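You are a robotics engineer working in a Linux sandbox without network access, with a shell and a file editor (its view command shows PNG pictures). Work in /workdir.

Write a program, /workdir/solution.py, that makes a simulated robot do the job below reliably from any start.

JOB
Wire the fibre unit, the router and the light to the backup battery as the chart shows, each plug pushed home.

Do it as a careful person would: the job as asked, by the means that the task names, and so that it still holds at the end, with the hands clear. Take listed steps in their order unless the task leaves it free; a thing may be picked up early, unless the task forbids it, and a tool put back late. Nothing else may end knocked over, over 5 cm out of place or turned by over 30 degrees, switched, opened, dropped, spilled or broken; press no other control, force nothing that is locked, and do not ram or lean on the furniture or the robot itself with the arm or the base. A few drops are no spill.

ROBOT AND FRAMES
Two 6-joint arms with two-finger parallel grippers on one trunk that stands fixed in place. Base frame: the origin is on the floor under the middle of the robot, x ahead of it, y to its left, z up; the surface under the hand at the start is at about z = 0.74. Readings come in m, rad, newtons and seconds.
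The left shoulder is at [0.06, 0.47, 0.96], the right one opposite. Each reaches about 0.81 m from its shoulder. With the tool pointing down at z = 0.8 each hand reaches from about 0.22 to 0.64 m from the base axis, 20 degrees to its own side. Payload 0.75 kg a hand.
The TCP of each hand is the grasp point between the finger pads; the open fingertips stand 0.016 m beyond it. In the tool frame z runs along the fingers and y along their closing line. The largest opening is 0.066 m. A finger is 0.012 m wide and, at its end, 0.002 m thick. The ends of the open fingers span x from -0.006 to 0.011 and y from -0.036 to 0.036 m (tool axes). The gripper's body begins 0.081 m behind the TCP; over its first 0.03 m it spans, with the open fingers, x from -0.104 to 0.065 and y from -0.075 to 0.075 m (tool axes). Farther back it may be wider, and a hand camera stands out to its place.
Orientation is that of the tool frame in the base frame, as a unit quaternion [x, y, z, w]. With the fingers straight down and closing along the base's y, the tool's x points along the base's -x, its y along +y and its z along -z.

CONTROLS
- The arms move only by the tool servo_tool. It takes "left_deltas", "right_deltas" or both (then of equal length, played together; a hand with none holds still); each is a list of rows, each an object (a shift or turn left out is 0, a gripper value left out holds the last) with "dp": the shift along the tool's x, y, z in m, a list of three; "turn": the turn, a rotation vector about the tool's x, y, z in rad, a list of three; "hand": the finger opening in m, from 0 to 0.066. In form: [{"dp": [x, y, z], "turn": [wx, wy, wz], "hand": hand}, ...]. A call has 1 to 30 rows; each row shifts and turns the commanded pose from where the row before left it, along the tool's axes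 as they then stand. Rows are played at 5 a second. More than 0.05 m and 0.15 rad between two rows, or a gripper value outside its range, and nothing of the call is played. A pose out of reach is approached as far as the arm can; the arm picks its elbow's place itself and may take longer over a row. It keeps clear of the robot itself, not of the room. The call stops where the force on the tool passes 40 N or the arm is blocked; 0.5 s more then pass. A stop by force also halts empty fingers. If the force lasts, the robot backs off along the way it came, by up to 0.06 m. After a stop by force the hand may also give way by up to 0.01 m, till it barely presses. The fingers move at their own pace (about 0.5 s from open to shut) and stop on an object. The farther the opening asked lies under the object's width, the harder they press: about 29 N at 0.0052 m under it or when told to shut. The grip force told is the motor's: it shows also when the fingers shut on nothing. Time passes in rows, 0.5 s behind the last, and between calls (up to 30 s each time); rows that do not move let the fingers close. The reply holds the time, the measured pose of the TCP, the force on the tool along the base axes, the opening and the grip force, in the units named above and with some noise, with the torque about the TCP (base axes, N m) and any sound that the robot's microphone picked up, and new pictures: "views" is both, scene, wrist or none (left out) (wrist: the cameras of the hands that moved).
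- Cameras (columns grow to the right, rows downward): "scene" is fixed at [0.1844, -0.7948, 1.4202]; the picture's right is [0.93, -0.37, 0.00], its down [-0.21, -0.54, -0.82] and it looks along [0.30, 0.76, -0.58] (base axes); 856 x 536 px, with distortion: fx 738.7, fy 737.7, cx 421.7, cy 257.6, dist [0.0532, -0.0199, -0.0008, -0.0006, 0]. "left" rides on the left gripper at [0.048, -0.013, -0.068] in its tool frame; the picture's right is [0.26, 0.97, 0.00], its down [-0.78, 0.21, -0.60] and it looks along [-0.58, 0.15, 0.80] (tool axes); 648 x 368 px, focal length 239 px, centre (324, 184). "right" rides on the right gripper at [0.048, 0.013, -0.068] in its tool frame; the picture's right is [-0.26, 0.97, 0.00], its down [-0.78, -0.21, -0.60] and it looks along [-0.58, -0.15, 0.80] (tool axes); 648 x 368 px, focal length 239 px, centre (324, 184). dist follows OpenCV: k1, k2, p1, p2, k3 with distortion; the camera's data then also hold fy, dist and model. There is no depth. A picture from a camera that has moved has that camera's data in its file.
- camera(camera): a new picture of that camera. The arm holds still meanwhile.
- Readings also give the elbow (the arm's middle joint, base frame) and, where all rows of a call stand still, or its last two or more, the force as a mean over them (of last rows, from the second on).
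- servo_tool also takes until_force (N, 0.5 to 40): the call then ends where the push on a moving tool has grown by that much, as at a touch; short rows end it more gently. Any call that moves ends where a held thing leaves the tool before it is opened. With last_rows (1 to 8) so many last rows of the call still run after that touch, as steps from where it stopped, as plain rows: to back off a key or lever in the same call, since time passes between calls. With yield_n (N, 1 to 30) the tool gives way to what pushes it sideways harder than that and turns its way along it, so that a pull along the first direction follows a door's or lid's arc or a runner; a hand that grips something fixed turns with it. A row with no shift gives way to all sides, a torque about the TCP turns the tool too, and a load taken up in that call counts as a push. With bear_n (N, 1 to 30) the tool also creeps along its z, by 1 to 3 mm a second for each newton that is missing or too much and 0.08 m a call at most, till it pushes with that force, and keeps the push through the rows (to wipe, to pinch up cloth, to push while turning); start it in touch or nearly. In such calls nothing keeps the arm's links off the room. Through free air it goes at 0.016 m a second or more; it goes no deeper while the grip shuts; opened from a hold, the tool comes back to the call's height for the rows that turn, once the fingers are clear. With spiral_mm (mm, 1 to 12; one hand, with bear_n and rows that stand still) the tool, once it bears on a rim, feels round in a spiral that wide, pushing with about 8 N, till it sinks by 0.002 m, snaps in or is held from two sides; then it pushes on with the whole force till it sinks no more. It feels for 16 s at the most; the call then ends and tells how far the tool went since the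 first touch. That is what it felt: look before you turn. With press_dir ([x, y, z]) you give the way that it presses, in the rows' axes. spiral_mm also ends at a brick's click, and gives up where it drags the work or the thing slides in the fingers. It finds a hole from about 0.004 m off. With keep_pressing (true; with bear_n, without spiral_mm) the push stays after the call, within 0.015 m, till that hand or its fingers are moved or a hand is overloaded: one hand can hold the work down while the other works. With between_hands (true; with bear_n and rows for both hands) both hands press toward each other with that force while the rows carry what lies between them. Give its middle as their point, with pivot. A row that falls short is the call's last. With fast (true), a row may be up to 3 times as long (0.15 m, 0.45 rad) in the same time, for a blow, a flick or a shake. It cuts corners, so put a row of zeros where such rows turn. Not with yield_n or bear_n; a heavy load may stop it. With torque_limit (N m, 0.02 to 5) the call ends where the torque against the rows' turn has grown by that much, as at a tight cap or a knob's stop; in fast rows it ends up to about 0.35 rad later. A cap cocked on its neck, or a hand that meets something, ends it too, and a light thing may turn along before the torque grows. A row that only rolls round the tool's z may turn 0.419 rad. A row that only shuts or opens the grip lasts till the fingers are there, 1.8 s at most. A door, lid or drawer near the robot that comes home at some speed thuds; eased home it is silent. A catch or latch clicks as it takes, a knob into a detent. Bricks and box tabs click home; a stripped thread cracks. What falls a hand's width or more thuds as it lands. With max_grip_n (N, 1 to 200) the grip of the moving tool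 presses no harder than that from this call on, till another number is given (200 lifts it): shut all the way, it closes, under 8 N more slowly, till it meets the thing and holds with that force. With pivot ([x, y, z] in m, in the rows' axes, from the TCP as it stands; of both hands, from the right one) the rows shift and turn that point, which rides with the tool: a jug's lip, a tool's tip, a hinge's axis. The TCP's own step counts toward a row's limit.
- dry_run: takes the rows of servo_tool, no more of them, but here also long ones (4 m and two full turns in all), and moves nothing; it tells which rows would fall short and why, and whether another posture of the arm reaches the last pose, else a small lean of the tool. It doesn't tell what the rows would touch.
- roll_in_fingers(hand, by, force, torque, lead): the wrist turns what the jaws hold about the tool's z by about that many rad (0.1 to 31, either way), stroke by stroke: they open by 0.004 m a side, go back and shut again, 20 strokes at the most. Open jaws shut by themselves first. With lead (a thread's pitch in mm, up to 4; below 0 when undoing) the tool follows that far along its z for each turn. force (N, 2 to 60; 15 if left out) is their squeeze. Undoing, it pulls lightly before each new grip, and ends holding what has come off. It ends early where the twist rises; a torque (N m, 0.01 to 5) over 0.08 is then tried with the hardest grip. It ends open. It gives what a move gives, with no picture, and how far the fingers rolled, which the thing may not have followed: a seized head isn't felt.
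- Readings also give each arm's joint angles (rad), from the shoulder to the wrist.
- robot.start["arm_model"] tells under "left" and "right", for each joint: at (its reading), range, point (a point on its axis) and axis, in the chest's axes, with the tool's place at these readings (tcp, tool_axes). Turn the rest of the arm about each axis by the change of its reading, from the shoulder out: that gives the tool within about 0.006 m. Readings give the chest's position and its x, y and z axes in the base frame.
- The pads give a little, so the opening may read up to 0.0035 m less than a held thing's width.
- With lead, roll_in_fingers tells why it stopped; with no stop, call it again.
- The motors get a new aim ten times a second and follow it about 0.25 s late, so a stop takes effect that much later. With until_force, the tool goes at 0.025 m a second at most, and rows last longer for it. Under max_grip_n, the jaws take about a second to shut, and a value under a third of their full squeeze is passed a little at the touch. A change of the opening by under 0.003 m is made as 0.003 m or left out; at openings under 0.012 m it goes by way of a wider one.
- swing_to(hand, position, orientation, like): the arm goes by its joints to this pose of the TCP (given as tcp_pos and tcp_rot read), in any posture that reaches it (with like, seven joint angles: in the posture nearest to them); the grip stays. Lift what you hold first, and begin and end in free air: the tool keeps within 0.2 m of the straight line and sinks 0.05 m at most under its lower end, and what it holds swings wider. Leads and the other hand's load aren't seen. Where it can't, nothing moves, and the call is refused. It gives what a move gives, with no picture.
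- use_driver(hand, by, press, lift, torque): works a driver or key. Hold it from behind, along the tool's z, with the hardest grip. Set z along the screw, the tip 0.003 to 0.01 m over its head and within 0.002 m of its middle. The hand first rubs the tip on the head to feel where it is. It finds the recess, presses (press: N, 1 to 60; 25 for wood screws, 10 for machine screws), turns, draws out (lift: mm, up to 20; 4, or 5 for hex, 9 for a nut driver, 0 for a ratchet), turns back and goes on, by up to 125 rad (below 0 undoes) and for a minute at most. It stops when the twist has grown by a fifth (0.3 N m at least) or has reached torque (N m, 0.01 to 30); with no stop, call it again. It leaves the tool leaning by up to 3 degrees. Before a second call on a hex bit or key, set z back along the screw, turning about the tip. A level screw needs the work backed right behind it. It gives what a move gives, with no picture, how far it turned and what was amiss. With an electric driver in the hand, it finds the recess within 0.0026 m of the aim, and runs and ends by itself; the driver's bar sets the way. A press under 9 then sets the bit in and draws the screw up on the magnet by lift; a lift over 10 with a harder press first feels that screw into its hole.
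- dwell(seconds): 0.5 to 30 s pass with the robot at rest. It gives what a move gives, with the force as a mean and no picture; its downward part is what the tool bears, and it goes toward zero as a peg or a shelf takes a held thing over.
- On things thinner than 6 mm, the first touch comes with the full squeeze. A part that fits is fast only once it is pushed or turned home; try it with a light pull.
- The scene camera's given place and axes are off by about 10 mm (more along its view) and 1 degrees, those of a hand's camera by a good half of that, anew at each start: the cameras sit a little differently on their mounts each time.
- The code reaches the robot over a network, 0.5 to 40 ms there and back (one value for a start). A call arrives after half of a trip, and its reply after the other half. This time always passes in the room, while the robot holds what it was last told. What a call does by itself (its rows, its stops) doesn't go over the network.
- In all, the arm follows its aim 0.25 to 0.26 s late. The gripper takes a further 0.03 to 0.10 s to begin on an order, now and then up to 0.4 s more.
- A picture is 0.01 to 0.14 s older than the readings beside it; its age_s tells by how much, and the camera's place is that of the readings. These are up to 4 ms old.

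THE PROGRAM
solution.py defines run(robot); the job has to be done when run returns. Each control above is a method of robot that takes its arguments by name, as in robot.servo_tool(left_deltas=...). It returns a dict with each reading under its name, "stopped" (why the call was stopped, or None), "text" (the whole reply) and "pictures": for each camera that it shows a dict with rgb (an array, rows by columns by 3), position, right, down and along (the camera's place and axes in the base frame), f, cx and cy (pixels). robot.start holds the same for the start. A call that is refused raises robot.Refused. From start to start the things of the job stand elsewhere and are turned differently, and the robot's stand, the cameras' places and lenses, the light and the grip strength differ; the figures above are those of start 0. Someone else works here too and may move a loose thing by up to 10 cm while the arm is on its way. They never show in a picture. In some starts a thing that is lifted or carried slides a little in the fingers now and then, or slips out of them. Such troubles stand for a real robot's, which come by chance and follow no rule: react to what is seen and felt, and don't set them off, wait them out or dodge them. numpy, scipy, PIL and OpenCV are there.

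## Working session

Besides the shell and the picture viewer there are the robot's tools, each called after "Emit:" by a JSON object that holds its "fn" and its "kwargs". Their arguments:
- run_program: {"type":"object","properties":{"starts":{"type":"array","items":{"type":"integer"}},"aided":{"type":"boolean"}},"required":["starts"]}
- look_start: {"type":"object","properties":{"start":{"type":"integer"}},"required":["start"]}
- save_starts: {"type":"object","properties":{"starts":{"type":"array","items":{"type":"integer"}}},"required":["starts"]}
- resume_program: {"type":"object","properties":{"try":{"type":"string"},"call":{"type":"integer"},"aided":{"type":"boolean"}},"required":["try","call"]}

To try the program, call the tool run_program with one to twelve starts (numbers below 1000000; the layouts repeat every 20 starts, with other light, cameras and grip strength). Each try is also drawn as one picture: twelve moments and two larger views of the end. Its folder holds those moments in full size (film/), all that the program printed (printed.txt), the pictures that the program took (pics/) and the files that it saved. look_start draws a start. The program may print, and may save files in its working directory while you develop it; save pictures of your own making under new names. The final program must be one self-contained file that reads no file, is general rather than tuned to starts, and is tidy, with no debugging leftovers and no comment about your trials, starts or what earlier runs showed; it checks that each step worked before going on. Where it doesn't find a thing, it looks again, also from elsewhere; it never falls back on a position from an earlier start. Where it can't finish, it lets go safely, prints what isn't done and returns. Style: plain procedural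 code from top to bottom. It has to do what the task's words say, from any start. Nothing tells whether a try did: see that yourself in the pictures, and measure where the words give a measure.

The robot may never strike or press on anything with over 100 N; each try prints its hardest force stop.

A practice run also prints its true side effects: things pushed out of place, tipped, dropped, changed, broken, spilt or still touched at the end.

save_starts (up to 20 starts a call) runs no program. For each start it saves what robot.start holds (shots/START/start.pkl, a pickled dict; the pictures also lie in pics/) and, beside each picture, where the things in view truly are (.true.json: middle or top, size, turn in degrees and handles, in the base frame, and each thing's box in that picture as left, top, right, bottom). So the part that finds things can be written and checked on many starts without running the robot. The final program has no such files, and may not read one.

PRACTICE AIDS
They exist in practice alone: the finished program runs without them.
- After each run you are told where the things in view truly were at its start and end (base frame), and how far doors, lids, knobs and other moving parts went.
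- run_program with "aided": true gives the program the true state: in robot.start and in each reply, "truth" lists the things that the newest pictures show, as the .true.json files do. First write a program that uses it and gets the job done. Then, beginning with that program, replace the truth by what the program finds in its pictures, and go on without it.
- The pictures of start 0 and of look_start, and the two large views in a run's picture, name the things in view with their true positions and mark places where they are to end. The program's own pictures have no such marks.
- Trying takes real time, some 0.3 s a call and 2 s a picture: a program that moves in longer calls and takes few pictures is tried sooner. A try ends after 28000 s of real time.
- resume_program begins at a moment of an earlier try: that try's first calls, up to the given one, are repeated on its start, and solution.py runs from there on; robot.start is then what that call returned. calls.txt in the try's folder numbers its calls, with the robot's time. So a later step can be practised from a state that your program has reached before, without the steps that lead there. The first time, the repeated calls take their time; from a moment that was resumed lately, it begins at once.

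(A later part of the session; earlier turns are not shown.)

```bash
cd /workdir/dev; cat v_plan.py v_job.py hooks.py trace.py
```

```text
# ---------------------------------------------------------------- planning
CARRY_HEIGHT = 0.06
BESIDE_PLUG = np.array([(x, side * y, -3) for x in range(-28, -3, 4) for y in (10, 13, 16) for side in (-1, 1)]) / 1000
OBSTACLES = np.array([(corners.min(0) - radius, corners.max(0) + radius) for corners, radius in DEVICE_PARTS + TALL_PARTS]
                     + [((0.11, -0.6, 0), (0.4, 0.3, 0.3))])  # the last one stands for the chart
HAND_BODY = np.r_[[(x, y, z) for x in np.linspace(-0.104, 0.065, 10) for y in np.linspace(-0.075, 0.075, 9) for z in (-0.081, -0.111)],
                  [(x, y, z) for x, z in ((0.035, -0.076), (0.048, -0.064), (0.066, -0.056)) for y in (-0.035, 0, 0.035)]]


def heading(pose):
    return np.arctan2(pose[1, 0], pose[0, 0])


def level(pose, height=None):
    return frame((*pose[:2, 3], pose[2, 3] if height is None else height), (0, 0, heading(pose)))


def opening(lead):
    return PLUGS[lead][0] + 0.012


def grasp(lead, tilt, roll=0.0, lift=0.0):
    """The tool's pose in the frame of a plug on the table, with the fingers' ends just clear of the table."""
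    tool = hand_pose((0, 0, 0), 0, tilt)
    front, middle, rear = carry(tool, [(x, 0, 0.016) for x in (-0.006, 0.0025, 0.011)])
    height = -0.0057 - min(front[2], rear[2]) + opening(lead) / 2 * abs(np.sin(roll)) + lift
    return frame(turn=(roll, 0, 0)) @ shifted(tool, (-0.015 - middle[0] - (middle[2] + height) * np.tan(tilt), 0, height))


def backed(pose, distance):
    return pose @ frame((0, 0, -distance))


def is_clear(poses, width):
    """Whether the hand keeps off the devices, and its body off the table, at all these poses."""
    wedges = [corners for corners, _ in finger_parts(width)]
    fingers = np.vstack([c[:4] + (c[4:] - c[:4]) * t for c in wedges[:2] for t in np.linspace(0, 1, 9)] + wedges[2:])
    for points, margin in ((fingers, 0.003), (HAND_BODY, 0.007)):
        points = carry(np.array(poses), points).reshape(-1, 1, 3)
        if ((points > OBSTACLES[:, 0] - margin) & (points < OBSTACLES[:, 1] + margin)).all(2).any():
            return False
    return points[..., 2].min() > 0.015


def strain(arm, poses):
    """How near the arm comes to its limits on the way through these poses; infinite where it can't go."""
    joints, worst = arm['at'], 0.0
    for pose in through([hand_pose(poses[0][:3, 3], 0, 0.2)] * 2 + list(poses), 0.15, 0.5):
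        joints = joints_for(arm, pose, joints)
        if joints is None:
            return np.inf
        room = min(np.min(joints - arm['limits'][:, 0]), np.min(arm['limits'][:, 1] - joints))
        worst = max(worst, (0.3 - room) / 0.2, (1.15 - joints[2]) / 0.45, (0.45 - joints[4]) / 0.3)
    return worst ** 2 if worst < 1 else np.inf


def approach(plug, hold):
    """The tool's way down onto a plug."""
    tool = plug @ hold
    first = backed(tool, 0.07) @ frame((0.015, 0, 0))
    return [shifted(first, (0, 0, 0.16 - first[2, 3])), first, backed(tool, 0.03), tool]


def carry_route(plug, goal):
    """The poses of a plug on its way from where it lies to above a goal."""
    lifted = shifted(plug, (0, 0, CARRY_HEIGHT - plug[2, 3]))
    toward = np.clip(goal[1, 3] - plug[1, 3], -0.03, 0.03)
    return [lifted, shifted(lifted, (min(0, -0.1 - plug[0, 3]), toward, 0)), shifted(goal, (0, 0, CARRY_HEIGHT - goal[2, 3]))]


def seat_pose(name, gap, roll=0.0):
    return socket_pose(name, gap) @ frame(turn=(roll, 0, 0))


def move_cost(arm, lead, plug, tilt, roll, stops):
    """The strain of picking a plug up in this way and taking it through stops; infinite where that can't be done."""
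    down = approach(plug, grasp(lead, tilt, roll))
    held = inv(grasp(lead, tilt))
    way = [down[-1]] + [pose @ inv(held) for pose in carry_route(down[-1] @ held, stops[0]) + stops]
    if not (is_clear(through(down), opening(lead)) and is_clear(through(way, 0.03, 0.2), PLUGS[lead][0]) and is_clear(way[-1:], opening(lead))):
        return np.inf
    return strain(arm, down + way[1:])


def plan_insertion(arms, plug, name, grasp_rolls=(0, -0.15, 0.15)):
    """The easiest way to take a plug straight to a socket, or None."""
    lead, best = SOCKETS[name][1], None
    for arm in arms:
        rolls = (0, 0.2, 0.4, 0.6) if lead in ROUND else (0,)
        ways = sorted((8 * (tilt - 0.47) ** 2 + 3 * abs(roll) + seat_roll, tilt, roll, -arm['side'] * seat_roll)
                      for tilt in (0.27, 0.37, 0.47, 0.57, 0.67) for roll in grasp_rolls for seat_roll in rolls)
        for cost, tilt, roll, seat_roll in ways:
            stops = [seat_pose(name, gap, seat_roll) for gap in (0.06, -0.002)]
            wrist = carry(row_pose(arm['belief']) @ stops[1] @ grasp(lead, tilt), (0, 0, -0.2))
            if (best is None or cost < best['cost']) and np.linalg.norm(wrist - arm['points'][1]) < 0.6:
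                cost += move_cost(arm, lead, plug, tilt, roll, stops)
                if cost < (best['cost'] if best else np.inf):
                    best = dict(arm=arm, lead=lead, plug=plug, socket=name, tilt=tilt, roll=roll, seat_roll=seat_roll, cost=cost)
    return best


def partner(name):
    return next(other for other in SOCKETS if other != name and SOCKETS[other][1] == SOCKETS[name][1])


def plan_shift(arms, plug, name, filled, views):
    """A way to lay a plug down on a free spot from which it can be taken to its socket, or None."""
    lead, y = SOCKETS[name][1], SOCKETS[name][0]
    end = np.sign(y - SOCKETS[partner(name)][0])
    edge = 0.31 - arms[0]['belief'][0]
    spots = []
    for x, across, turn in itertools.product(np.arange(-0.11, edge, -0.02), np.arange(-0.3, 0.31, 0.02), (0.6, 1.0, 1.4)):
        spot = frame((x, y + across, BODY_HEIGHT / 2), (0, 0, end * turn))
        cord = np.linalg.norm(carry(spot, (-0.04, 0, 0)) - socket_pose(partner(name), 0.04)[:3, 3])
        away = np.linalg.norm(spot[:2, 3] - plug[:2, 3])
        if away > 0.02 and (partner(name) not in filled or cord < CABLES[lead] - 0.035):
            spots.append((spot, 4 * away + 2 * abs(across) + 0.3 * abs(untwist(inv(level(plug)) @ spot)[5])))
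    if not spots:
        return None
    around = np.r_[BESIDE_PLUG, BESIDE_PLUG * (2, 1.5, 1) + (0.02, 0, 0), ON_PLUG]
    costs = [cost for _, cost in spots] + 8 * clutter(views, carry(np.array([spot for spot, _ in spots]), around), lead).mean(1)
    ways = sorted((abs(tilt - 0.3) + 2 * abs(roll), tilt, roll) for tilt in (0.5, 0.3, 0.1, -0.1) for roll in (0, -0.15, 0.15, -0.3, 0.3, -0.45, 0.45))
    picks = []
    for arm in arms:
        downs = ((tilt, roll, approach(plug, grasp(lead, tilt, roll))) for _, tilt, roll in ways)
        fit = ((tilt, roll) for tilt, roll, down in downs if is_clear(through(down), opening(lead)) and strain(arm, down) < 1)
        picks += [(arm, tilt, roll) for tilt, roll in itertools.islice(fit, 2)]
    for k in np.argsort(costs)[:150]:
        spot = spots[k][0]
        for arm, tilt, roll in picks:
            if move_cost(arm, lead, plug, tilt, roll, [spot]) < 0.7:
                onward = plan_insertion(arms, spot, name, (0,))
                if onward and onward['cost'] < 1.2:
                    return dict(arm=arm, lead=lead, plug=plug, socket=name, tilt=tilt, roll=roll, spot=spot)
                break
    return None


def next_step(arms, plugs, filled, views, setbacks):
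    """Choose the plug to handle next and the way to do it, or None."""
    choices = []
    for lead in PLUGS:
        names = [name for name in SOCKETS if SOCKETS[name][1] == lead and name not in filled]
        ends = sorted((plug['pose'] for plug in plugs if plug['lead'] == lead), key=lambda pose: -pose[1, 3])
        if len(names) == 2 and len(ends) == 1 and heading(ends[0]) < 0:
            names = names[1:]
        for plug, name in zip(ends, names):
            crowded = clutter(views, carry(plug, BESIDE_PLUG), lead).mean()
            near = min([np.linalg.norm(end[:2, 3] - socket_pose(name, 0.06)[:2, 3]) for end in ends if end is not plug] + [1])
            cost = 12 * crowded + 8 * max(0, 0.2 - near) + (lead != 'red') - 0.7 * (partner(name) in filled) + 0.8 * setbacks[name]
            choices.append((cost, plug, name))
    best = None
    for cost, plug, name in sorted(choices, key=lambda choice: choice[0]):
        if best and cost >= best[0]:
            break
        step = plan_insertion(arms, level(plug), name) if setbacks[name] % 3 < 2 else None
        if step is None and (best is None or cost + 1.5 < best[0]):
            step = plan_shift(arms, level(plug), name, filled, views)
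        if step and (best is None or cost + step.get('cost', 1.5) < best[0]):
            best = cost + step.get('cost', 1.5), step


# ---------------------------------------------------------------- the work
SURVEYS = (((0.37, 0.10, 0.94), 0.0, -0.1), ((0.37, 0.33, 0.94), 0.0, -0.1))
OTHER_SURVEYS = (((0.30, 0.05, 0.90), 0.0, -0.15), ((0.43, 0.12, 0.90), 0.0, 0.1), ((0.36, 0.16, 0.92), -1.3, 0.0),
                 ((0.40, 0.27, 0.92), 1.3, 0.0), ((0.42, 0.36, 0.90), 0.0, 0.0), ((0.30, 0.30, 0.90), 0.0, -0.15))
AIMS = np.array([(0, 0), (0, -1.6), (0, 1.6), (1.6, 0), (-1.6, 0), (0, -3), (0, 3)]) / 1000  # where a hole is sought


def stand(arm, place, yaw=0.0, tilt=0.0):
    """A pose given in the base frame for the left hand, and mirrored for the right."""
    return inv(row_pose(arm['belief'])) @ hand_pose(np.multiply(place, (1, arm['side'], 1)), yaw * arm['side'], tilt)


def travel(arm, pose, grip=None):
    """Go to a pose above everything, turning the hand by way of straight ahead."""
    here = tool_pose(arm)
    way = [shifted(here, (0, 0, 0.155 - here[2, 3]))] if here[2, 3] < 0.14 else []
    if abs(heading(here @ frame(turn=(0, 0, np.pi))) - heading(pose @ frame(turn=(0, 0, np.pi)))) > 2:
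        way.append(hand_pose((*(here[:2, 3] + pose[:2, 3]) / 2, 0.17), 0, 0.2))
    move(arm, *way, pose, step=0.03, grip=grip)


def park(arm):
    travel(arm, stand(arm, *SURVEYS[-1]), WIDE)


def get_bearings(arm):
    """Find the camera's mount, the row of devices and the errors of the joints."""
    for place, tilt in (((0.31, 0.2, 0.93), -0.2), ((0.34, 0.35, 0.90), -0.3), ((0.33, 0.1, 0.88), -0.3)):
        travel(arm, stand(arm, place, 0, tilt))
        if find_mount(arm):
            break
    for place in ((0.36, 0.12, 0.92), (0.33, 0.05, 0.96), (0.38, 0.22, 0.95), None):
        if place is None:
            raise Trouble('the devices were not found')
        travel(arm, stand(arm, place, 0, 0.35), WIDE)
        if find_row(arm, look(arm)):
            break
    for x, y, z, yaw, tilt in ((-0.13, 0.22, 0.11, -0.3, 0.4), (-0.13, 0.12, 0.10, 0.7, 0.35), (-0.13, 0.09, 0.11, -0.9, 0.3)):
        move(arm, hand_pose((x, y * arm['side'], z), yaw * arm['side'], tilt))
        sight_row(arm, look(arm))


def survey(arms, filled, stands):
    """Look over the table from above; gives the loose plugs and the pictures."""
    views = []
    for arm in arms:
        for place in stands:
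            travel(arm, stand(arm, *place), WIDE)
            views.append(look_at_table(arm, filled))
        if stands[-1] != SURVEYS[-1]:
            park(arm)
    plugs = []
    for lead in PLUGS:
        wanted = sum(SOCKETS[name][1] == lead and name not in filled for name in SOCKETS)
        found = []
        for plug in sorted((plug for view in views if wanted for plug in find_plugs(view, lead)), key=lambda plug: -plug['merit']):
            if all(np.linalg.norm(carry(plug['pose'], PLUG_MIDDLE) - carry(other['pose'], PLUG_MIDDLE)) > 0.025 for other in found):
                found.append(plug)
        plugs += found[:wanted]
    return plugs, views


def close_on(arm, lead, plug, hold, tilt):
    """Close the fingers on a plug and make sure that they hold it and nothing else."""
    set_grip(arm, 0.0)
    if abs(arm['width'] - PLUGS[lead][0] + 0.001) > 0.002:
        raise Trouble(f'the fingers did not close on the {lead} plug')
    seen = inv(tool_pose(arm)) @ plug
    arm['held'] = frame((seen[0, 3], 0, seen[2, 3]), inv(grasp(lead, tilt))[:3, :3])


def pick_up(arm, step, filled):
    lead, plug = step['lead'], step['plug']
    hold = grasp(lead, step['tilt'], step['roll'])
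    above, first = approach(plug, hold)[:2]
    travel(arm, above, opening(lead))
    move(arm, first)
    found = [fit['pose'] for fit in find_plugs(look_at_table(arm, filled), lead)]
    found = [pose for pose in found if np.linalg.norm(pose[:3, 3] - plug[:3, 3]) < 0.02 and pose[:3, 0] @ plug[:3, 0] > 0.9]
    if not found:
        raise Trouble(f'the {lead} plug is no longer where it was seen')
    plug = level(found[0])
    for distance, spread in ((0.03, (0.003, 0.003, 0.003, 0.05, 0.05, 0.05)), (0.016, (0.002, 0.002, 0.002, 0.05, 0.05, 0.03))):
        if not is_clear([backed(plug @ hold, distance), plug @ hold], opening(lead) - 0.004):
            raise Trouble(f'the {lead} plug lies too near the devices')
        move(arm, backed(plug @ hold, distance), step=0.012)
        fit = sight_plug(arm, look(arm), lead, plug, spread)
        if fit['likeness'] < 0.35:
            raise Trouble(f'the {lead} plug has moved')
        plug = level(fit['pose'])
    move(arm, backed(plug @ hold, 0.01), step=0.005)
    drive(arm, through([tool_pose(arm), plug @ hold], 0.004), free=False)
    if tool_pose(arm)[2, 3] > (plug @ hold)[2, 3] + 0.004:
        raise Trouble(f'something lies in the way beside the {lead} plug')
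    close_on(arm, lead, plug, hold, step['tilt'])
    return plug


def check_held(arm, lead):
    """Look at the plug in the fingers, which may have slid, and at the devices."""
    parts = [(carry(arm['held'], corners), radius + 0.001) for corners, radius in PLUG_PARTS[lead]]
    view = look(arm, parts)
    if arm['width'] < PLUGS[lead][0] - 0.004:
        arm['held'] = None
        raise Trouble(f'the {lead} plug slipped out of the fingers')
    fit = sight_held(arm, view, lead, arm['held'])
    if fit['share'] > 0.55:
        arm['held'] = fit['pose']
    return sight_row(arm, view)


def carry_to(arm, lead, goal):
    """Take the held plug to above a goal."""
    route = carry_route(tool_pose(arm) @ arm['held'], goal)
    move(arm, route[0] @ inv(arm['held']), step=0.015)
    check_held(arm, lead)
    move(arm, *(pose @ inv(arm['held']) for pose in route[1:]), step=0.02)


def lay_down(arm, lead, spot):
    move(arm, shifted(spot, (0, 0, 0.012)) @ inv(arm['held']), step=0.015)
    drive(arm, through([tool_pose(arm), shifted(spot, (0, 0, 0.001)) @ inv(arm['held'])], 0.004), free=False)
    release(arm, lead)


def release(arm, lead):
    set_grip(arm, opening(lead))
    arm['held'] = None
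    move(arm, shifted(backed(tool_pose(arm), 0.02), (0, 0, 0.015)), step=0.012)


def press(arm, goal, force):
    """Aim the held plug at a pose and add a push along its axis that has no sideways part."""
    tool, slope = forward(arm, arm['joints'])
    push, lever = force * tool[:3, :3] @ arm['held'][:3, 0], tool[:3, :3] @ arm['held'][:3, 3]
    return drive(arm, [goal @ inv(arm['held'])], free=False, load=slope.T @ np.r_[push, np.cross(lever, push)])


def push_in(arm, lead, seat):
    """Push the plug on with growing force. Tells whether it snapped home, and whether it entered at all."""
    arm['heard'], force, stalls = '', 0, 0
    for _ in range(30):
        before = inv(seat) @ tool_pose(arm) @ arm['held']
        entered = before[0, 3] + PLUGS[lead][1] > 0.004
        if 'snap' in arm['heard'] or stalls > 3 or force > 16 and not entered:
            break
        line = before if entered or force > 4 else frame((before[0, 3], 0, 0))
        reply = press(arm, seat @ line @ frame((0.002, 0, 0), (0, 0.02 * (-1) ** stalls * (stalls > 0), 0)), force)
        gain = (inv(seat) @ tool_pose(arm) @ arm['held'])[0, 3] - before[0, 3]
        if reply['stopped']:
            force, stalls = force - 4, stalls + 1
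        elif gain < 0.001 and np.linalg.norm(arm['force']) > 35:
            stalls += 1
        elif gain < 0.001:
            force += 4 if np.linalg.norm(arm['force']) < 30 else 2
    if 'snap' in arm['heard']:
        press(arm, tool_pose(arm) @ arm['held'] @ frame((0.001, 0, 0)), 8)
    arm['lean'] = np.zeros(6)
    press(arm, tool_pose(arm) @ arm['held'], 0)
    return 'snap' in arm['heard'], entered


def insert(arm, step):
    lead, name = step['lead'], step['socket']
    tip = PLUGS[lead][1]

    def go(gap, across=0.0, up=0.0):
        move(arm, shifted(seat_pose(name, tip + gap, step['seat_roll']), (0, across, up)) @ inv(arm['held']), step=0.01)

    carry_to(arm, lead, seat_pose(name, 0.06, step['seat_roll']))
    go(0.035, up=0.004)
    check_held(arm, lead)
    for across, up in AIMS:
        go(0.016)
        check_held(arm, lead)
        for gap in (0.009, 0.004, 0.001):
            go(gap, across, up)
        snapped, entered = push_in(arm, lead, shifted(seat_pose(name, 0, step['seat_roll']), (0, across, up)))
        if snapped or entered:
            release(arm, lead)
            return snapped
        move(arm, tool_pose(arm) @ arm['held'] @ frame((-0.012, 0, 0)) @ inv(arm['held']), step=0.006)
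    raise Trouble(f'the {lead} plug did not enter {name}')


def gap_at(arm, name, roll=0.0):
    """How far the plug in a socket stands out from home, by a close look; None if no plug is seen there."""
    view = look(arm)
    sight_row(arm, view)
    fit = sight_plug(arm, view, SOCKETS[name][1], seat_pose(name, 0.001, roll), (0.004, 0.0007, 0.0007, 0.1, 0.05, 0.04))
    return -fit['pose'][0, 3] if fit['likeness'] > 0.3 else None


def recover(arm, lead):
    """Lay down whatever the hand holds and rise clear."""
    if arm['held'] is not None and arm['width'] > 0.006:
        plug = tool_pose(arm) @ arm['held']
        spot = shifted(level(plug, BODY_HEIGHT / 2), (min(0, -0.1 - plug[0, 3]), 0, 0))
        move(arm, shifted(spot, (0, 0, plug[2, 3])) @ inv(arm['held']), step=0.012)
        lay_down(arm, lead, spot)
    else:
        release(arm, lead)


def run(robot):
    arms = [new_arm(robot, hand) for hand in ('left', 'right')]
    filled, setbacks = {}, dict.fromkeys(SOCKETS, 0)
    park(arms[1])
    for arm in arms:
        get_bearings(arm)
        park(arm)
    for _ in range(24):
        if len(filled) == len(SOCKETS):
            break
        plugs, views = survey(arms, filled, SURVEYS)
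        step = next_step(arms, plugs, filled, views, setbacks)
        if step is None:
            plugs, views = survey(arms, filled, OTHER_SURVEYS)
            step = next_step(arms, plugs, filled, views, setbacks)
        if step is None:
            break
        arm, name = step['arm'], step['socket']
        try:
            pick_up(arm, step, filled)
            if 'spot' in step:
                carry_to(arm, step['lead'], step['spot'])
                lay_down(arm, step['lead'], step['spot'])
                setbacks[name] += setbacks[name] % 3 == 2
            else:
                insert(arm, step)
                filled[name] = step['seat_roll']
                move(arm, shifted(tool_pose(arm), (-0.015, 0, 0.01)), grip=0.045)
                gap_at(arm, name, step['seat_roll'])
        except Trouble as trouble:
            print(trouble)
            setbacks[name] += 1
            recover(arm, step['lead'])
        park(arm)
    print('not done:', [name for name in SOCKETS if name not in filled])


# ================================================================ development harness (not part of the final program)
import pickle, time, traceback, copy, types
np.set_printoptions(precision=4, suppress=True, linewidth=220, legacy="1.25")
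LOG = []; OUT = open('out.txt', 'w', buffering=1); TRUTH = {}
def say(*a):
    print(len(LOG) - 1, *a, file=OUT)
def mm(pose):
    return np.r_[pose[:3, 3] * 1e3, np.degrees(Rotation.from_matrix(pose[:3, :3]).as_euler('ZYX'))].round(1)
def wrap(robot):
    LOG.append(['start', {}, robot.start, ''])
    def caller(name):
        def call(**kw):
            r = getattr(robot, name)(**kw)
            LOG.append([name, kw, r, ''])
            odd = {k: v for k, v in r.items() if not k.startswith(('left', 'right', 'chest', 'text', 'truth', 'pictures', 'clock', 'taken', 'stops so', 'stopped in')) and v is not None}
            if odd: say('   >', name, str(odd)[:150])
            return r
        return call
    return types.SimpleNamespace(start=robot.start, Refused=robot.Refused, **{n: caller(n) for n in ('servo_tool', 'camera', 'dry_run', 'swing_to', 'dwell')})
def tag(t): LOG[-1][3] = t
def snap(arm): return copy.deepcopy({k: v for k, v in arm.items() if k != 'robot'})
NOTES = []
def note(kind, arm, **kw): NOTES.append(dict(kind=kind, index=len(LOG) - 1, arm=snap(arm), **kw))
_run = run
def run(robot):
    t = time.time()
    try:
        _run(wrap(robot))
    except BaseException:
        say(traceback.format_exc()); print(traceback.format_exc()[-400:])
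    say('real', round(time.time() - t), 'cpu', round(time.process_time()))
    pickle.dump(LOG, open('log.pkl', 'wb')); pickle.dump(NOTES, open('notes.pkl', 'wb'))


def true_plugs(arm):
    for n, kw, r, t in LOG[::-1]:
        if r.get('pictures') and 'truth' in r:
            return [t for t in r['truth'] if 'plug' in t['name']]
    return []
def traced(name, show):
    f = globals()[name]
    def g(*a, **k):
        try:
            out = f(*a, **k)
        except Trouble as e:
            if not getattr(e, 'said', 0): say('TROUBLE', name, e); e.said = 1
            raise
        show(out, *a, **k)
        return out
    globals()[name] = g
def _pose(p): return ' '.join(f'{v:.1f}' for v in mm(p))
traced('find_mount', lambda o, arm: say('mount', arm['hand'], o))
traced('get_bearings', lambda o, arm: say('bearings', arm['belief'][:4], np.degrees(arm['belief'][4:10]).round(1)))
traced('look', lambda o, arm, hidden=(): note('look', arm))
traced('look_at_table', lambda o, arm, filled: (tag('table'), note('table', arm, filled=copy.deepcopy(filled))))
traced('survey', lambda o, *a: say('SURVEY t', LOG[-1][2]['clock'], ' | '.join(f"{p['lead']} {p['pose'][0,3]*1e3:.0f} {p['pose'][1,3]*1e3:.0f} {np.degrees(heading(p['pose'])):.0f} m{p['merit']:.2f}" for p in o[0])))
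traced('next_step', lambda o, *a: say('STEP', o and (o['arm']['hand'], {k: (round(float(v), 2) if isinstance(v, (float, int)) else v if isinstance(v, str) else _pose(v)) for k, v in o.items() if k not in ('arm', 'lead')}), 'cpu', round(time.process_time())))
traced('sight_plug', lambda o, arm, view, lead, guess, spread: (tag('plug'), note('plug', arm, lead=lead, guess=guess, spread=spread, pose=o['pose']), say(' plug', _pose(o['pose']), f"s{o['share']:.2f} l{o['likeness']:.2f}")))
traced('sight_held', lambda o, arm, view, lead, held: (tag('held'), note('held', arm, lead=lead, held=held, pose=o['pose']), say(' held tip', _pose(inv(held @ frame((.01, 0, 0))) @ o['pose'] @ frame((.01, 0, 0))), f"s{o['share']:.2f} l{o['likeness']:.2f}")))
traced('check_held', lambda o, arm, lead: o or arm['held'] is None or (tool_pose(arm) @ arm['held'])[2, 3] > .05 or say(' row not recognised'))
traced('close_on', lambda o, arm, lead, plug, hold, tilt, *a: say(' closed', arm['width'], 'off', _pose(inv(plug) @ tool_pose(arm) @ inv(hold)), arm['force']))
TR = []
traced('press', lambda o, arm, goal, force: TR.append((force, tool_pose(arm) @ arm['held'], np.linalg.norm(arm['force']), 'heard' in o)))
def _push(o, arm, lead, seat):
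    y0 = min((s[0] for s in SOCKETS.values()), key=lambda y: abs(y - seat[1, 3]))
    say(' push', lead, o, ' '.join(f"{f}:{p[0,3]*1e3:.1f}{'*' * h}" for f, p, n, h in TR), f'max {max(t[2] for t in TR):.0f}', 'yz', [(round((p[1, 3] - y0) * 1e3, 1), round((p[2, 3] - SOCKET_HEIGHT) * 1e3, 1)) for f, p, n, h in (TR[0], TR[len(TR) // 2], TR[-1])])
    note('push', arm, lead=lead, trace=list(TR), y0=y0, out=o); TR.clear()
traced('push_in', _push)
for _n in ('pick_up', 'insert', 'carry_to', 'lay_down', 'recover'): traced(_n, lambda *a, **k: None)
```

Emit:
{"fn": "run_program", "kwargs": {"starts": [0], "aided": true}}

```text
start 0: the program ran to its end; ended at 978 s after 611 calls; force stops 1, the hardest at 40 N; side effects: none; picture: runs/009_start0/film.png
truly, at the start (base frame, m): blue lead middle [0.396, 0.12, 0.743]; blue plug middle [0.381, 0.257, 0.746], turned 6.0 degrees; blue plug middle [0.411, -0.016, 0.746], turned -174.0 degrees; black lead middle [0.436, -0.028, 0.743]; black plug middle [0.468, 0.114, 0.746], turned -12.0 degrees; black plug middle [0.405, -0.171, 0.746], turned 168.0 degrees; red lead middle [0.337, 0.008, 0.742]; red plug middle [0.289, 0.26, 0.746], turned 11.0 degrees; red plug middle [0.384, -0.243, 0.746], turned -169.0 degrees; white lead middle [0.44, -0.108, 0.744]; white plug middle [0.439, 0.037, 0.747], turned 6.0 degrees; white plug middle [0.427, -0.253, 0.746], turned 173.0 degrees
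truly, at the end (base frame, m): blue lead middle [0.418, 0.145, 0.764]; blue plug middle [0.492, 0.197, 0.776], turned -90.0 degrees; blue plug middle [0.492, 0.099, 0.777], turned -90.0 degrees; black lead middle [0.441, -0.047, 0.761]; black plug middle [0.49, 0.031, 0.775], turned 98.0 degrees; red lead middle [0.402, 0.067, 0.757]; red plug middle [0.491, 0.253, 0.776], turned -90.0 degrees; white lead middle [0.453, -0.14, 0.763]; white plug middle [0.49, -0.185, 0.776], turned -92.0 degrees; white plug middle [0.492, -0.205, 0.746], turned -165.0 degrees; wiring chart middle [0.77, -0.206, 0.873], turned -80.0 degrees
the white plug is no longer where it was seen
the white plug is no longer where it was seen
the white plug is no longer where it was seen
the white plug is no longer where it was seen
the white plug is no longer where it was seen
stopped in row 9 (left hand): the force on the tool passed its limit at 40 N (the readings are from after the stop); the commanded pose is now the measured one
the white plug is no longer where it was seen
the white plug is no longer where it was seen
the white plug is no longer where it was seen
the white plug is no longer where it was seen
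the white plug is no longer where it was seen
the white plug is no longer where it was seen
the white plug is no longer where it was seen
the white plug is no longer where it was seen
the white plug is no longer where it was seen
the white plug is no longer where it was seen
not done: ['light 5 V']
```

```bash
cd /workdir; cut -c1-330 runs/009_start0/out.txt | head -130
```

```text
6 mount left True
14 bearings [ 0.5165 -0.0337  0.7403  0.0025] [-0.2  0.  -0.1 -1.1 -2.2 -1.4]
20 mount right True
28 bearings [ 0.5142 -0.0355  0.7423  0.0021] [-0.4 -0.1 -0.3  1.3 -2.4  5. ]
37 SURVEY t 62.0 red -219 310 101 m0.94 | red -118 -219 -80 m0.92 | black -103 -147 -104 m0.67 | black -32 170 76 m0.50 | white -69 99 102 m0.75 | white -61 47 -81 m0.64 | blue -125 308 96 m0.87 | blue -93 9 -84 m0.75
37 STEP ('right', {'plug': '-117.7 -218.8 6.2 -80.2 0.0 0.0', 'socket': 'battery 9 V', 'tilt': 0.47, 'roll': 0.0, 'seat_roll': 0.0, 'cost': 0.0}) cpu 6
42  plug -117.1 -220.7 3.1 -79.5 0.7 0.2 s0.94 l0.98
44  plug -117.0 -220.8 3.4 -79.2 -0.1 -0.2 s0.94 l0.98
47  closed 0.0121 off -1.0 0.2 0.2 -0.1 0.3 0.4 [-2.1  1.7  8.9]
49  held tip -1.0 0.1 -0.0 0.1 1.1 -0.1 s0.94 l0.97
52  held tip -0.6 -0.3 1.1 -0.7 -0.1 0.1 s0.90 l0.61
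54  held tip 0.1 -0.2 -0.6 -0.3 0.7 0.2 s0.91 l0.78
67    > servo_tool {'heard': 'snap'}
69  push red (True, True) 0:-9.6 0:-9.4 4:-7.3 4:-6.3 4:-5.9 8:-3.9 8:-3.1 12:-1.5 12:-0.3 12:0.5* 8:0.6 0:0.4 max 25 yz [(-0.9, -0.4), (0.2, -1.0), (-0.3, -0.8)]
73  plug -0.3 -91.9 35.3 -1.3 2.0 1.7 s0.98 l0.97
82 SURVEY t 120.9 red -223 323 107 m0.94 | black -103 -146 -104 m0.71 | black -32 166 76 m0.55 | white -70 102 102 m0.77 | white -62 46 -82 m0.61 | blue -125 308 96 m0.88 | blue -92 9 -84 m0.76
82 STEP ('left', {'plug': '-223.1 323.3 7.4 107.2 0.0 0.0', 'socket': 'fibre 9 V', 'tilt': 0.37, 'roll': 0.0, 'seat_roll': 0.0, 'cost': 0.26}) cpu 10
87  plug -223.9 326.0 4.2 107.0 -1.2 0.5 s0.96 l0.98
89  plug -223.8 325.9 4.3 107.0 -1.0 0.5 s0.97 l0.98
92  closed 0.0121 off -0.9 0.8 1.0 -0.2 -0.1 -0.0 [-0.9 -2.7 13.3]
94  held tip -0.4 0.2 0.5 -0.2 0.5 0.1 s0.97 l0.98
97  held tip -0.6 0.3 0.3 0.7 0.5 -0.1 s0.85 l0.95
99  held tip -0.6 -0.0 -0.0 0.3 1.3 -0.0 s0.90 l0.96
112    > servo_tool {'heard': 'snap'}
114  push red (True, True) 0:-9.3 0:-8.3 4:-6.8 4:-6.6 8:-5.7 12:-4.6 12:-4.2 16:-4.0 20:-1.5 20:0.8* 8:0.7 0:0.6 max 31 yz [(0.1, -0.2), (-0.0, -1.2), (0.4, -0.9)]
118  plug 0.6 291.1 35.4 -0.1 1.4 3.4 s0.97 l0.97
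127 SURVEY t 181.6 black -103 -146 -104 m0.68 | black -265 549 -80 m0.63 | white -69 101 101 m0.77 | white -72 -208 66 m0.52 | blue -125 308 96 m0.88 | blue -92 9 -84 m0.75
127 STEP ('right', {'plug': '-72.2 -208.0 6.1 65.6 0.0 0.0', 'socket': 'light 5 V', 'tilt': 0.37, 'roll': 0.0, 'seat_roll': 0.0, 'cost': 0.15}) cpu 14
130 TROUBLE pick_up the white plug is no longer where it was seen
141 SURVEY t 208.4 black -103 -146 -104 m0.69 | black -33 165 77 m0.59 | white -69 100 103 m0.75 | blue -125 308 96 m0.88 | blue -92 10 -83 m0.75
141 STEP ('right', {'plug': '-102.7 -146.2 6.5 -103.8 0.0 0.0', 'socket': 'battery 12 V', 'tilt': 0.37, 'roll': 0.15, 'seat_roll': 0.0, 'cost': 0.66}) cpu 18
146  plug -102.8 -150.2 2.6 -102.2 -0.3 0.4 s0.96 l0.68
148  plug -102.7 -149.9 2.5 -102.2 -0.5 0.7 s0.96 l0.77
151  closed 0.0121 off -1.4 -2.2 1.6 0.2 -0.1 -0.2 [-0.7  4.4 11.3]
153  held tip -0.7 -0.3 2.4 -0.2 -1.0 -0.1 s0.90 l0.85
156  held tip -0.1 -0.1 0.0 -0.2 0.0 -0.1 s0.54 l0.15
158  held tip -0.1 -0.1 0.6 -0.3 -0.8 -0.1 s0.72 l0.54
174    > servo_tool {'heard': 'snap'}
176  push black (True, True) 0:-9.5 0:-6.7 0:-5.3 0:-4.3 0:-4.2 4:-2.8 4:-2.7 8:-2.2 10:-2.0 14:-1.7 14:-1.7 18:-1.4 22:1.9* 8:2.2 0:2.0 max 38 yz [(1.1, 0.7), (0.5, -1.4), (-0.3, -1.8)]
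180  plug 0.9 -36.0 34.6 -2.2 3.7 0.2 s0.89 l0.27
189 SURVEY t 271.6 black -43 161 81 m0.60 | white -66 52 -90 m0.71 | blue -125 308 96 m0.88 | blue -95 9 -87 m0.74
189 STEP ('left', {'plug': '-43.3 160.9 6.1 81.1 0.0 0.0', 'socket': 'router 12 V', 'tilt': 0.27, 'roll': -0.15, 'seat_roll': -0.2, 'cost': 1.65}) cpu 23
194  plug -43.5 163.9 3.4 81.2 -0.8 2.6 s0.96 l0.90
196  plug -43.5 163.9 4.0 81.3 -1.2 3.2 s0.95 l0.94
199  closed 0.0121 off 0.1 -2.2 0.5 -0.2 0.2 -0.2 [-7.   7.2  4.5]
201  held tip -1.7 -0.0 0.6 -0.7 1.2 -0.0 s0.96 l0.94
204  held tip 0.2 0.2 0.2 0.2 -1.0 -0.1 s0.69 l0.59
206  held tip 0.0 0.0 0.1 0.0 -0.2 -0.0 s0.72 l0.73
219    > servo_tool {'heard': 'snap'}
221  push black (True, True) 0:-9.3 0:-8.7 4:-7.6 4:-6.3 4:-6.1 8:-4.4 8:-3.5 12:-2.8 16:-2.1 20:0.9* 8:2.1 0:2.0 max 24 yz [(0.6, -0.3), (-0.2, -1.5), (0.1, -1.7)]
225  plug 0.7 68.6 35.0 -0.3 3.1 -11.8 s0.74 l0.43
234 SURVEY t 332.6 white -79 101 103 m0.75 | white -72 46 -83 m0.61 | blue -125 308 96 m0.88 | blue -94 9 -86 m0.76
234 STEP ('left', {'plug': '-79.1 100.7 5.9 102.7 0.0 0.0', 'socket': 'battery 5 V', 'tilt': -0.1, 'roll': 0.0, 'spot': '-150.0 51.9 6.5 80.2 0.0 0.0'}) cpu 28
239  plug -76.3 90.4 3.6 94.1 3.4 0.3 s0.89 l0.76
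241  plug -76.1 90.2 3.6 94.8 2.9 0.9 s0.88 l0.80
244  closed 0.016 off 0.2 -1.6 1.0 -0.0 -0.1 -0.4 [-10.1  13.1   8.1]
246  held tip -0.0 0.4 0.0 0.4 2.4 -0.0 s0.88 l0.82
260 SURVEY t 376.7 white -158 80 109 m0.86 | blue -126 308 96 m0.87 | blue -95 9 -87 m0.70
260 STEP ('right', {'plug': '-157.9 80.5 6.7 109.5 0.0 0.0', 'socket': 'battery 5 V', 'tilt': 0.47, 'roll': 0.0, 'seat_roll': 0.0, 'cost': 0.03}) cpu 32
265  plug -155.8 78.9 4.3 108.1 7.1 -0.3 s0.99 l0.90
267  plug -155.8 79.3 4.4 108.2 5.7 -0.6 s0.83 l0.83
270  closed 0.016 off 1.0 0.2 0.4 -0.0 -0.1 -0.1 [-3.8 -4.6  3.4]
272  held tip -0.8 0.3 1.1 0.1 4.5 -0.0 s0.81 l0.68
275  held tip 0.7 0.0 -0.5 0.4 0.9 -0.1 s0.73 l0.57
277  held tip 0.6 0.0 -0.2 0.3 -0.1 -0.1 s0.82 l0.67
288    > servo_tool {'heard': 'snap'}
290  push white (True, True) 0:-8.4 0:-7.5 4:-6.6 8:-5.6 12:-4.2 12:-3.6 16:-2.1 16:-0.1* 8:-0.1 0:-0.3 max 29 yz [(0.7, 0.2), (1.0, 0.2), (0.3, 0.1)]
294  plug 0.4 -148.0 35.8 -1.5 1.3 0.4 s1.00 l0.76
303 SURVEY t 436.8 white -60 -116 101 m0.60 | blue -125 308 96 m0.88 | blue -95 9 -87 m0.75
303 STEP ('right', {'plug': '-59.8 -115.5 5.8 100.9 0.0 0.0', 'socket': 'light 5 V', 'tilt': 0.27, 'roll': -0.15, 'seat_roll': 0.0, 'cost': 0.77}) cpu 38
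306 TROUBLE pick_up the white plug is no longer where it was seen
317 SURVEY t 466.7 white -59 -117 101 m0.62 | blue -125 308 96 m0.89 | blue -94 9 -86 m0.75
317 STEP ('left', {'plug': '-125.2 308.0 4.3 95.7 0.0 0.0', 'socket': 'fibre data', 'tilt': 0.47, 'roll': 0.0, 'seat_roll': 0.0, 'cost': 0.0}) cpu 42
322  plug -126.4 309.4 3.5 96.6 -0.6 0.7 s1.00 l0.96
324  plug -126.3 309.1 4.0 96.1 -0.7 -0.6 s1.00 l0.87
327  closed 0.0148 off -0.0 0.1 0.4 0.1 0.0 -0.2 [-2.7 -0.5  9.2]
329  held tip -0.4 0.3 0.3 -0.1 -0.2 -0.1 s0.96 l0.83
332  held tip 0.0 0.4 0.1 0.6 -0.3 -0.1 s1.00 l0.71
334  held tip 0.2 0.1 0.1 0.1 -0.3 0.1 s1.00 l0.73
348    > servo_tool {'heard': 'snap'}
350  push blue (True, True) 0:-12.0 0:-11.7 4:-9.1 4:-7.7 4:-7.0 8:-5.0 8:-4.1 12:-3.3 16:-1.3 16:0.4 16:2.3* 8:2.3 0:2.1 max 29 yz [(0.8, -0.4), (0.5, -0.5), (0.6, -1.2)]
354  plug 1.0 234.9 35.3 1.1 2.3 1.0 s0.89 l0.92
363 SURVEY t 527.7 white -59 -116 101 m0.63 | blue -105 17 -79 m0.74
363 STEP ('right', {'plug': '-59.3 -116.4 6.3 101.2 0.0 0.0', 'socket': 'light 5 V', 'tilt': 0.1, 'roll': 0.0, 'spot': '-110.0 -141.6 6.5 -34.4 0.0 0.0'}) cpu 46
366 TROUBLE pick_up the white plug is no longer where it was seen
377 SURVEY t 556.6 white -60 -114 102 m0.59 | blue -104 16 -79 m0.76
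377 STEP ('right', {'plug': '-60.1 -114.3 5.3 102.2 0.0 0.0', 'socket': 'light 5 V', 'tilt': 0.27, 'roll': -0.15, 'seat_roll': 0.0, 'cost': 0.77}) cpu 50
380 TROUBLE pick_up the white plug is no longer where it was seen
391 SURVEY t 586.2 white -59 -116 101 m0.62 | blue -104 16 -79 m0.76
391 STEP ('right', {'plug': '-59.2 -116.1 6.2 100.6 0.0 0.0', 'socket': 'light 5 V', 'tilt': 0.27, 'roll': -0.15, 'seat_roll': 0.0, 'cost': 0.77}) cpu 53
394 TROUBLE pick_up the white plug is no longer where it was seen
405 SURVEY t 616.0 white -60 -114 103 m0.64 | blue -105 17 -79 m0.74
405 STEP ('left', {'plug': '-104.7 17.0 7.6 -79.1 0.0 0.0', 'socket': 'router data', 'tilt': 0.47, 'roll': 0.0, 'seat_roll': 0.0, 'cost': 0.0}) cpu 57
410  plug -102.7 13.6 3.9 -79.2 -0.7 1.0 s1.00 l0.83
412  plug -102.8 13.9 4.2 -79.4 -0.9 0.9 s0.94 l0.78
415  closed 0.0156 off 1.1 -1.5 0.9 0.3 -0.2 -0.1 [-7.3  8.7  3.4]
417  held tip 0.8 0.5 1.5 -0.3 0.2 0.2 s0.96 l0.63
418    > servo_tool {'stopped': 'stopped in row 9 (left hand): the force on the tool passed its limit at 40 N (the readings are from after the stop); the commanded pose i
418 TROUBLE carry_to stopped in row 9 (left hand): the force on the tool passed its limit at 40 N (the readings are from after the stop); the commanded pose is now the measured one
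432 SURVEY t 660.6 white -20 -176 -88 m0.66 | blue -102 45 -62 m0.78
432 STEP ('left', {'plug': '-101.9 44.7 7.2 -61.9 0.0 0.0', 'socket': 'router data', 'tilt': 0.47, 'roll': 0.0, 'seat_roll': 0.0, 'cost': 0.0}) cpu 60
437  plug -99.0 43.0 3.8 -62.1 -0.7 0.9 s1.00 l0.79
439  plug -98.6 42.1 3.4 -62.6 -1.1 0.7 s0.93 l0.72
442  closed 0.0148 off 1.7 -0.7 4.2 -0.5 -0.3 0.2 [-4.7  7.   6.5]
444  held tip 3.1 0.4 1.5 0.4 0.6 -0.0 s0.97 l0.64
447  held tip 0.3 0.3 0.0 0.0 -0.6 0.1 s1.00 l0.66
449  held tip 0.3 0.2 0.0 0.1 -0.6 0.1 s1.00 l0.74
464    > servo_tool {'heard': 'snap'}
466  push blue (True, True) 0:-12.3 0:-10.1 0:-8.5 0:-8.2 4:-6.0 4:-3.6 4:-3.0 8:-2.4 12:0.1 12:0.3 14:0.5 14:2.4* 8:2.4 0:2.1 max 37 yz [(0.5, -0.3), (0.3, -1.3), (1.0, -1.7)]
470  plug 1.0 136.7 35.2 0.7 2.6 0.5 s0.87 l0.92
479 SURVEY t 721.3 white -41 -113 -74 m0.57
479 STEP ('right', {'plug': '-41.2 -112.6 6.1 -74.3 0.0 0.0', 'socket': 'light 5 V', 'tilt': 0.3, 'roll': 0.15, 'spot': '-110.0 -161.6 6.5 -80.2 0.0 0.0'}) cpu 65
482 TROUBLE pick_up the white plug is no longer where it was seen
493 SURVEY t 748.4 white -42 -109 -72 m0.53
493 STEP ('right', {'plug': '-41.8 -108.6 6.0 -72.3 0.0 0.0', 'socket': 'light 5 V', 'tilt': 0.37, 'roll': 0.15, 'seat_roll': 0.0, 'cost': 0.75}) cpu 68
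496 TROUBLE pick_up the white plug is no longer where it was seen
507 SURVEY t 775.3 white -41 -109 -73 m0.54
507 STEP ('right', {'plug': '-41.2 -109.0 6.2 -73.0 0.0 0.0', 'socket': 'light 5 V', 'tilt': 0.37, 'roll': 0.15, 'seat_roll': 0.0, 'cost': 0.78}) cpu 71
510 TROUBLE pick_up the white plug is no longer where it was seen
521 SURVEY t 802.4 white -41 -110 -74 m0.52
521 STEP ('right', {'plug': '-41.3 -109.7 6.1 -73.6 0.0 0.0', 'socket': 'light 5 V', 'tilt': 0.3, 'roll': 0.15, 'spot': '-110.0 -141.6 6.5 -80.2 0.0 0.0'}) cpu 74
524 TROUBLE pick_up the white plug is no longer where it was seen
535 SURVEY t 829.5 white -41 -110 -73 m0.55
535 STEP ('right', {'plug': '-41.5 -109.7 6.0 -72.9 0.0 0.0', 'socket': 'light 5 V', 'tilt': 0.37, 'roll': 0.15, 'seat_roll': 0.0, 'cost': 0.76}) cpu 77
538 TROUBLE pick_up the white plug is no longer where it was seen
549 SURVEY t 856.6 white -42 -109 -72 m0.53
549 STEP ('right', {'plug': '-42.2 -108.7 5.9 -72.1 0.0 0.0', 'socket': 'light 5 V', 'tilt': 0.37, 'roll': 0.15, 'seat_roll': 0.0, 'cost': 0.73}) cpu 80
552 TROUBLE pick_up the white plug is no longer where it was seen
563 SURVEY t 883.6 white -42 -110 -73 m0.54
563 STEP ('right', {'plug': '-41.6 -109.7 6.0 -72.7 0.0 0.0', 'socket': 'light 5 V', 'tilt': 0.3, 'roll': 0.15, 'spot': '-110.0 -141.6 6.5 -80.2 0.0 0.0'}) cpu 83
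```

View /workdir/runs/009_start0/film.png

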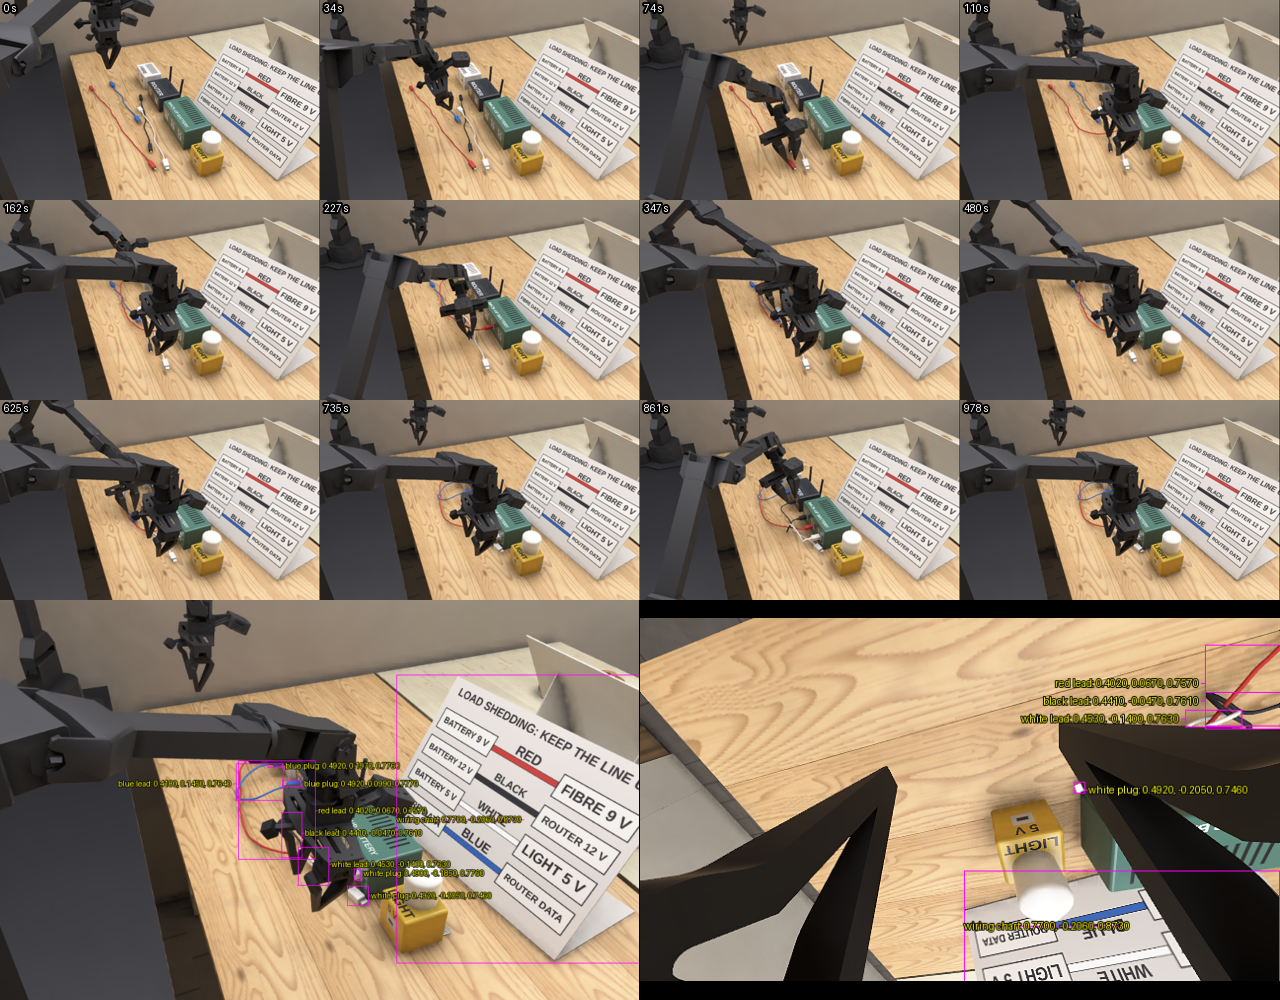

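```bash
cd /workdir; cat dev/dv.py; cat dev/tagmont.py; python3 dev/tagmont.py runs/009_start0 table 2 1 0 0 648 368 0 4
```

```text
# dev viewing helpers: exec the solution parts
import pickle,sys,glob
for f in('v_core','v_row','v_plug','v_arm','v_see','v_plan'): exec(open(f'/workdir/dev/{f}.py').read())
np.set_printoptions(precision=4, suppress=True, linewidth=220)
def mm(pose): return np.r_[pose[:3, 3] * 1e3, np.degrees(Rotation.from_matrix(pose[:3, :3]).as_euler('ZYX'))].round(1)
def load(run):
    d=glob.glob(f'/workdir/runs/{run}*')[0]
    return pickle.load(open(d+'/log.pkl','rb')),pickle.load(open(d+'/notes.pkl','rb'))
def mkview(L,i,arm,hidden=()):
    picture=L[i][2]['pictures'][arm['hand']]
    view = dict(raw=picture['rgb'],rgb=cv2.GaussianBlur(picture['rgb'].astype(np.float32), (0, 0), 0.6), f=picture['f'],centre=np.array([picture['cx'], picture['cy']]) - 0.5)
    view['inside'] = np.pad(np.ones(np.subtract(view['rgb'].shape[:2], 4), np.float32), 2)
    view['clear'] = view['inside'] * ~silhouette(view, arm['mount'], finger_parts(arm['width']) + list(hidden))
    view['colours']=lead_colours(view['rgb'])
    return view
def tile(view,c,z,size,sets,label='',gamma=.7):
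    w,h=size;c=np.array(c);M=np.array([[-z,0,w/2+z*c[0]],[0,-z,h/2+z*c[1]]])
    im=cv2.warpAffine(view['raw'],M,(w,h),flags=cv2.INTER_CUBIC);im=(255*(im/255.)**gamma).astype(np.uint8)[:,:,::-1].copy()
    for pts,col in sets:
        for u in project(view,pts):cv2.circle(im,tuple(np.round((-(u-c)*z+(w/2,h/2))*16).astype(int)),16,col,-1,cv2.LINE_AA,4)
    cv2.putText(im,label,(4,14),0,.5,(0,255,255),1);return im
def sheet(T,cols,name='a'):
    while len(T)%cols:T.append(T[0]*0)
    cv2.imwrite(f'/workdir/tmp/{name}.png',np.vstack([np.hstack(T[i:i+cols]) for i in range(0,len(T),cols)]))
import sys,pickle,cv2,numpy as np
# tagmont.py rundir tags(comma) cols scale [x0 y0 x1 y1] [first last]
L=pickle.load(open(sys.argv[1]+'/log.pkl','rb'));tags=sys.argv[2].split(',');cols=int(sys.argv[3]);sc=float(sys.argv[4])
b=list(map(int,sys.argv[5:9])) or [0,0,648,368];rg=list(map(int,sys.argv[9:11])) or [0,9999]
ims=[]
for i,(n,kw,r,tag) in enumerate(L):
    if (tag in tags or str(i) in tags) and rg[0]<=i<=rg[1]:
        for c,p in r.get('pictures',{}).items():
            im=p['rgb'][::-1,::-1,::-1][b[1]:b[3],b[0]:b[2]] if c!='scene' else p['rgb'][:,:,::-1]
            im=cv2.resize(im,(int((b[2]-b[0])*sc),int((b[3]-b[1])*sc)),interpolation=cv2.INTER_CUBIC if sc>1 else cv2.INTER_AREA)
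            cv2.putText(im,f'{i} {tag}',(4,14),0,0.5,(0,255,255),1);ims.append(im)
while len(ims)%cols: ims.append(ims[0]*0)
cv2.imwrite('/workdir/tmp/a.png',np.vstack([np.hstack(ims[i:i+cols]) for i in range(0,len(ims),cols)]))Traceback (most recent call last):
  File "/workdir/dev/tagmont.py", line 13, in <module>
    cv2.imwrite('/workdir/tmp/a.png',np.vstack([np.hstack(ims[i:i+cols]) for i in range(0,len(ims),cols)]))
                                     ~~~~~~~~~^^^^^^^^^^^^^^^^^^^^^^^^^^^^^^^^^^^^^^^^^^^^^^^^^^^^^^^^^^^^
    return _nx.concatenate(arrs, 0, dtype=dtype, casting=casting)
           ~~~~~~~~~~~~~~~^^^^^^^^^^^^^^^^^^^^^^^^^^^^^^^^^^^^^^^
ValueError: need at least one array to concatenate
```

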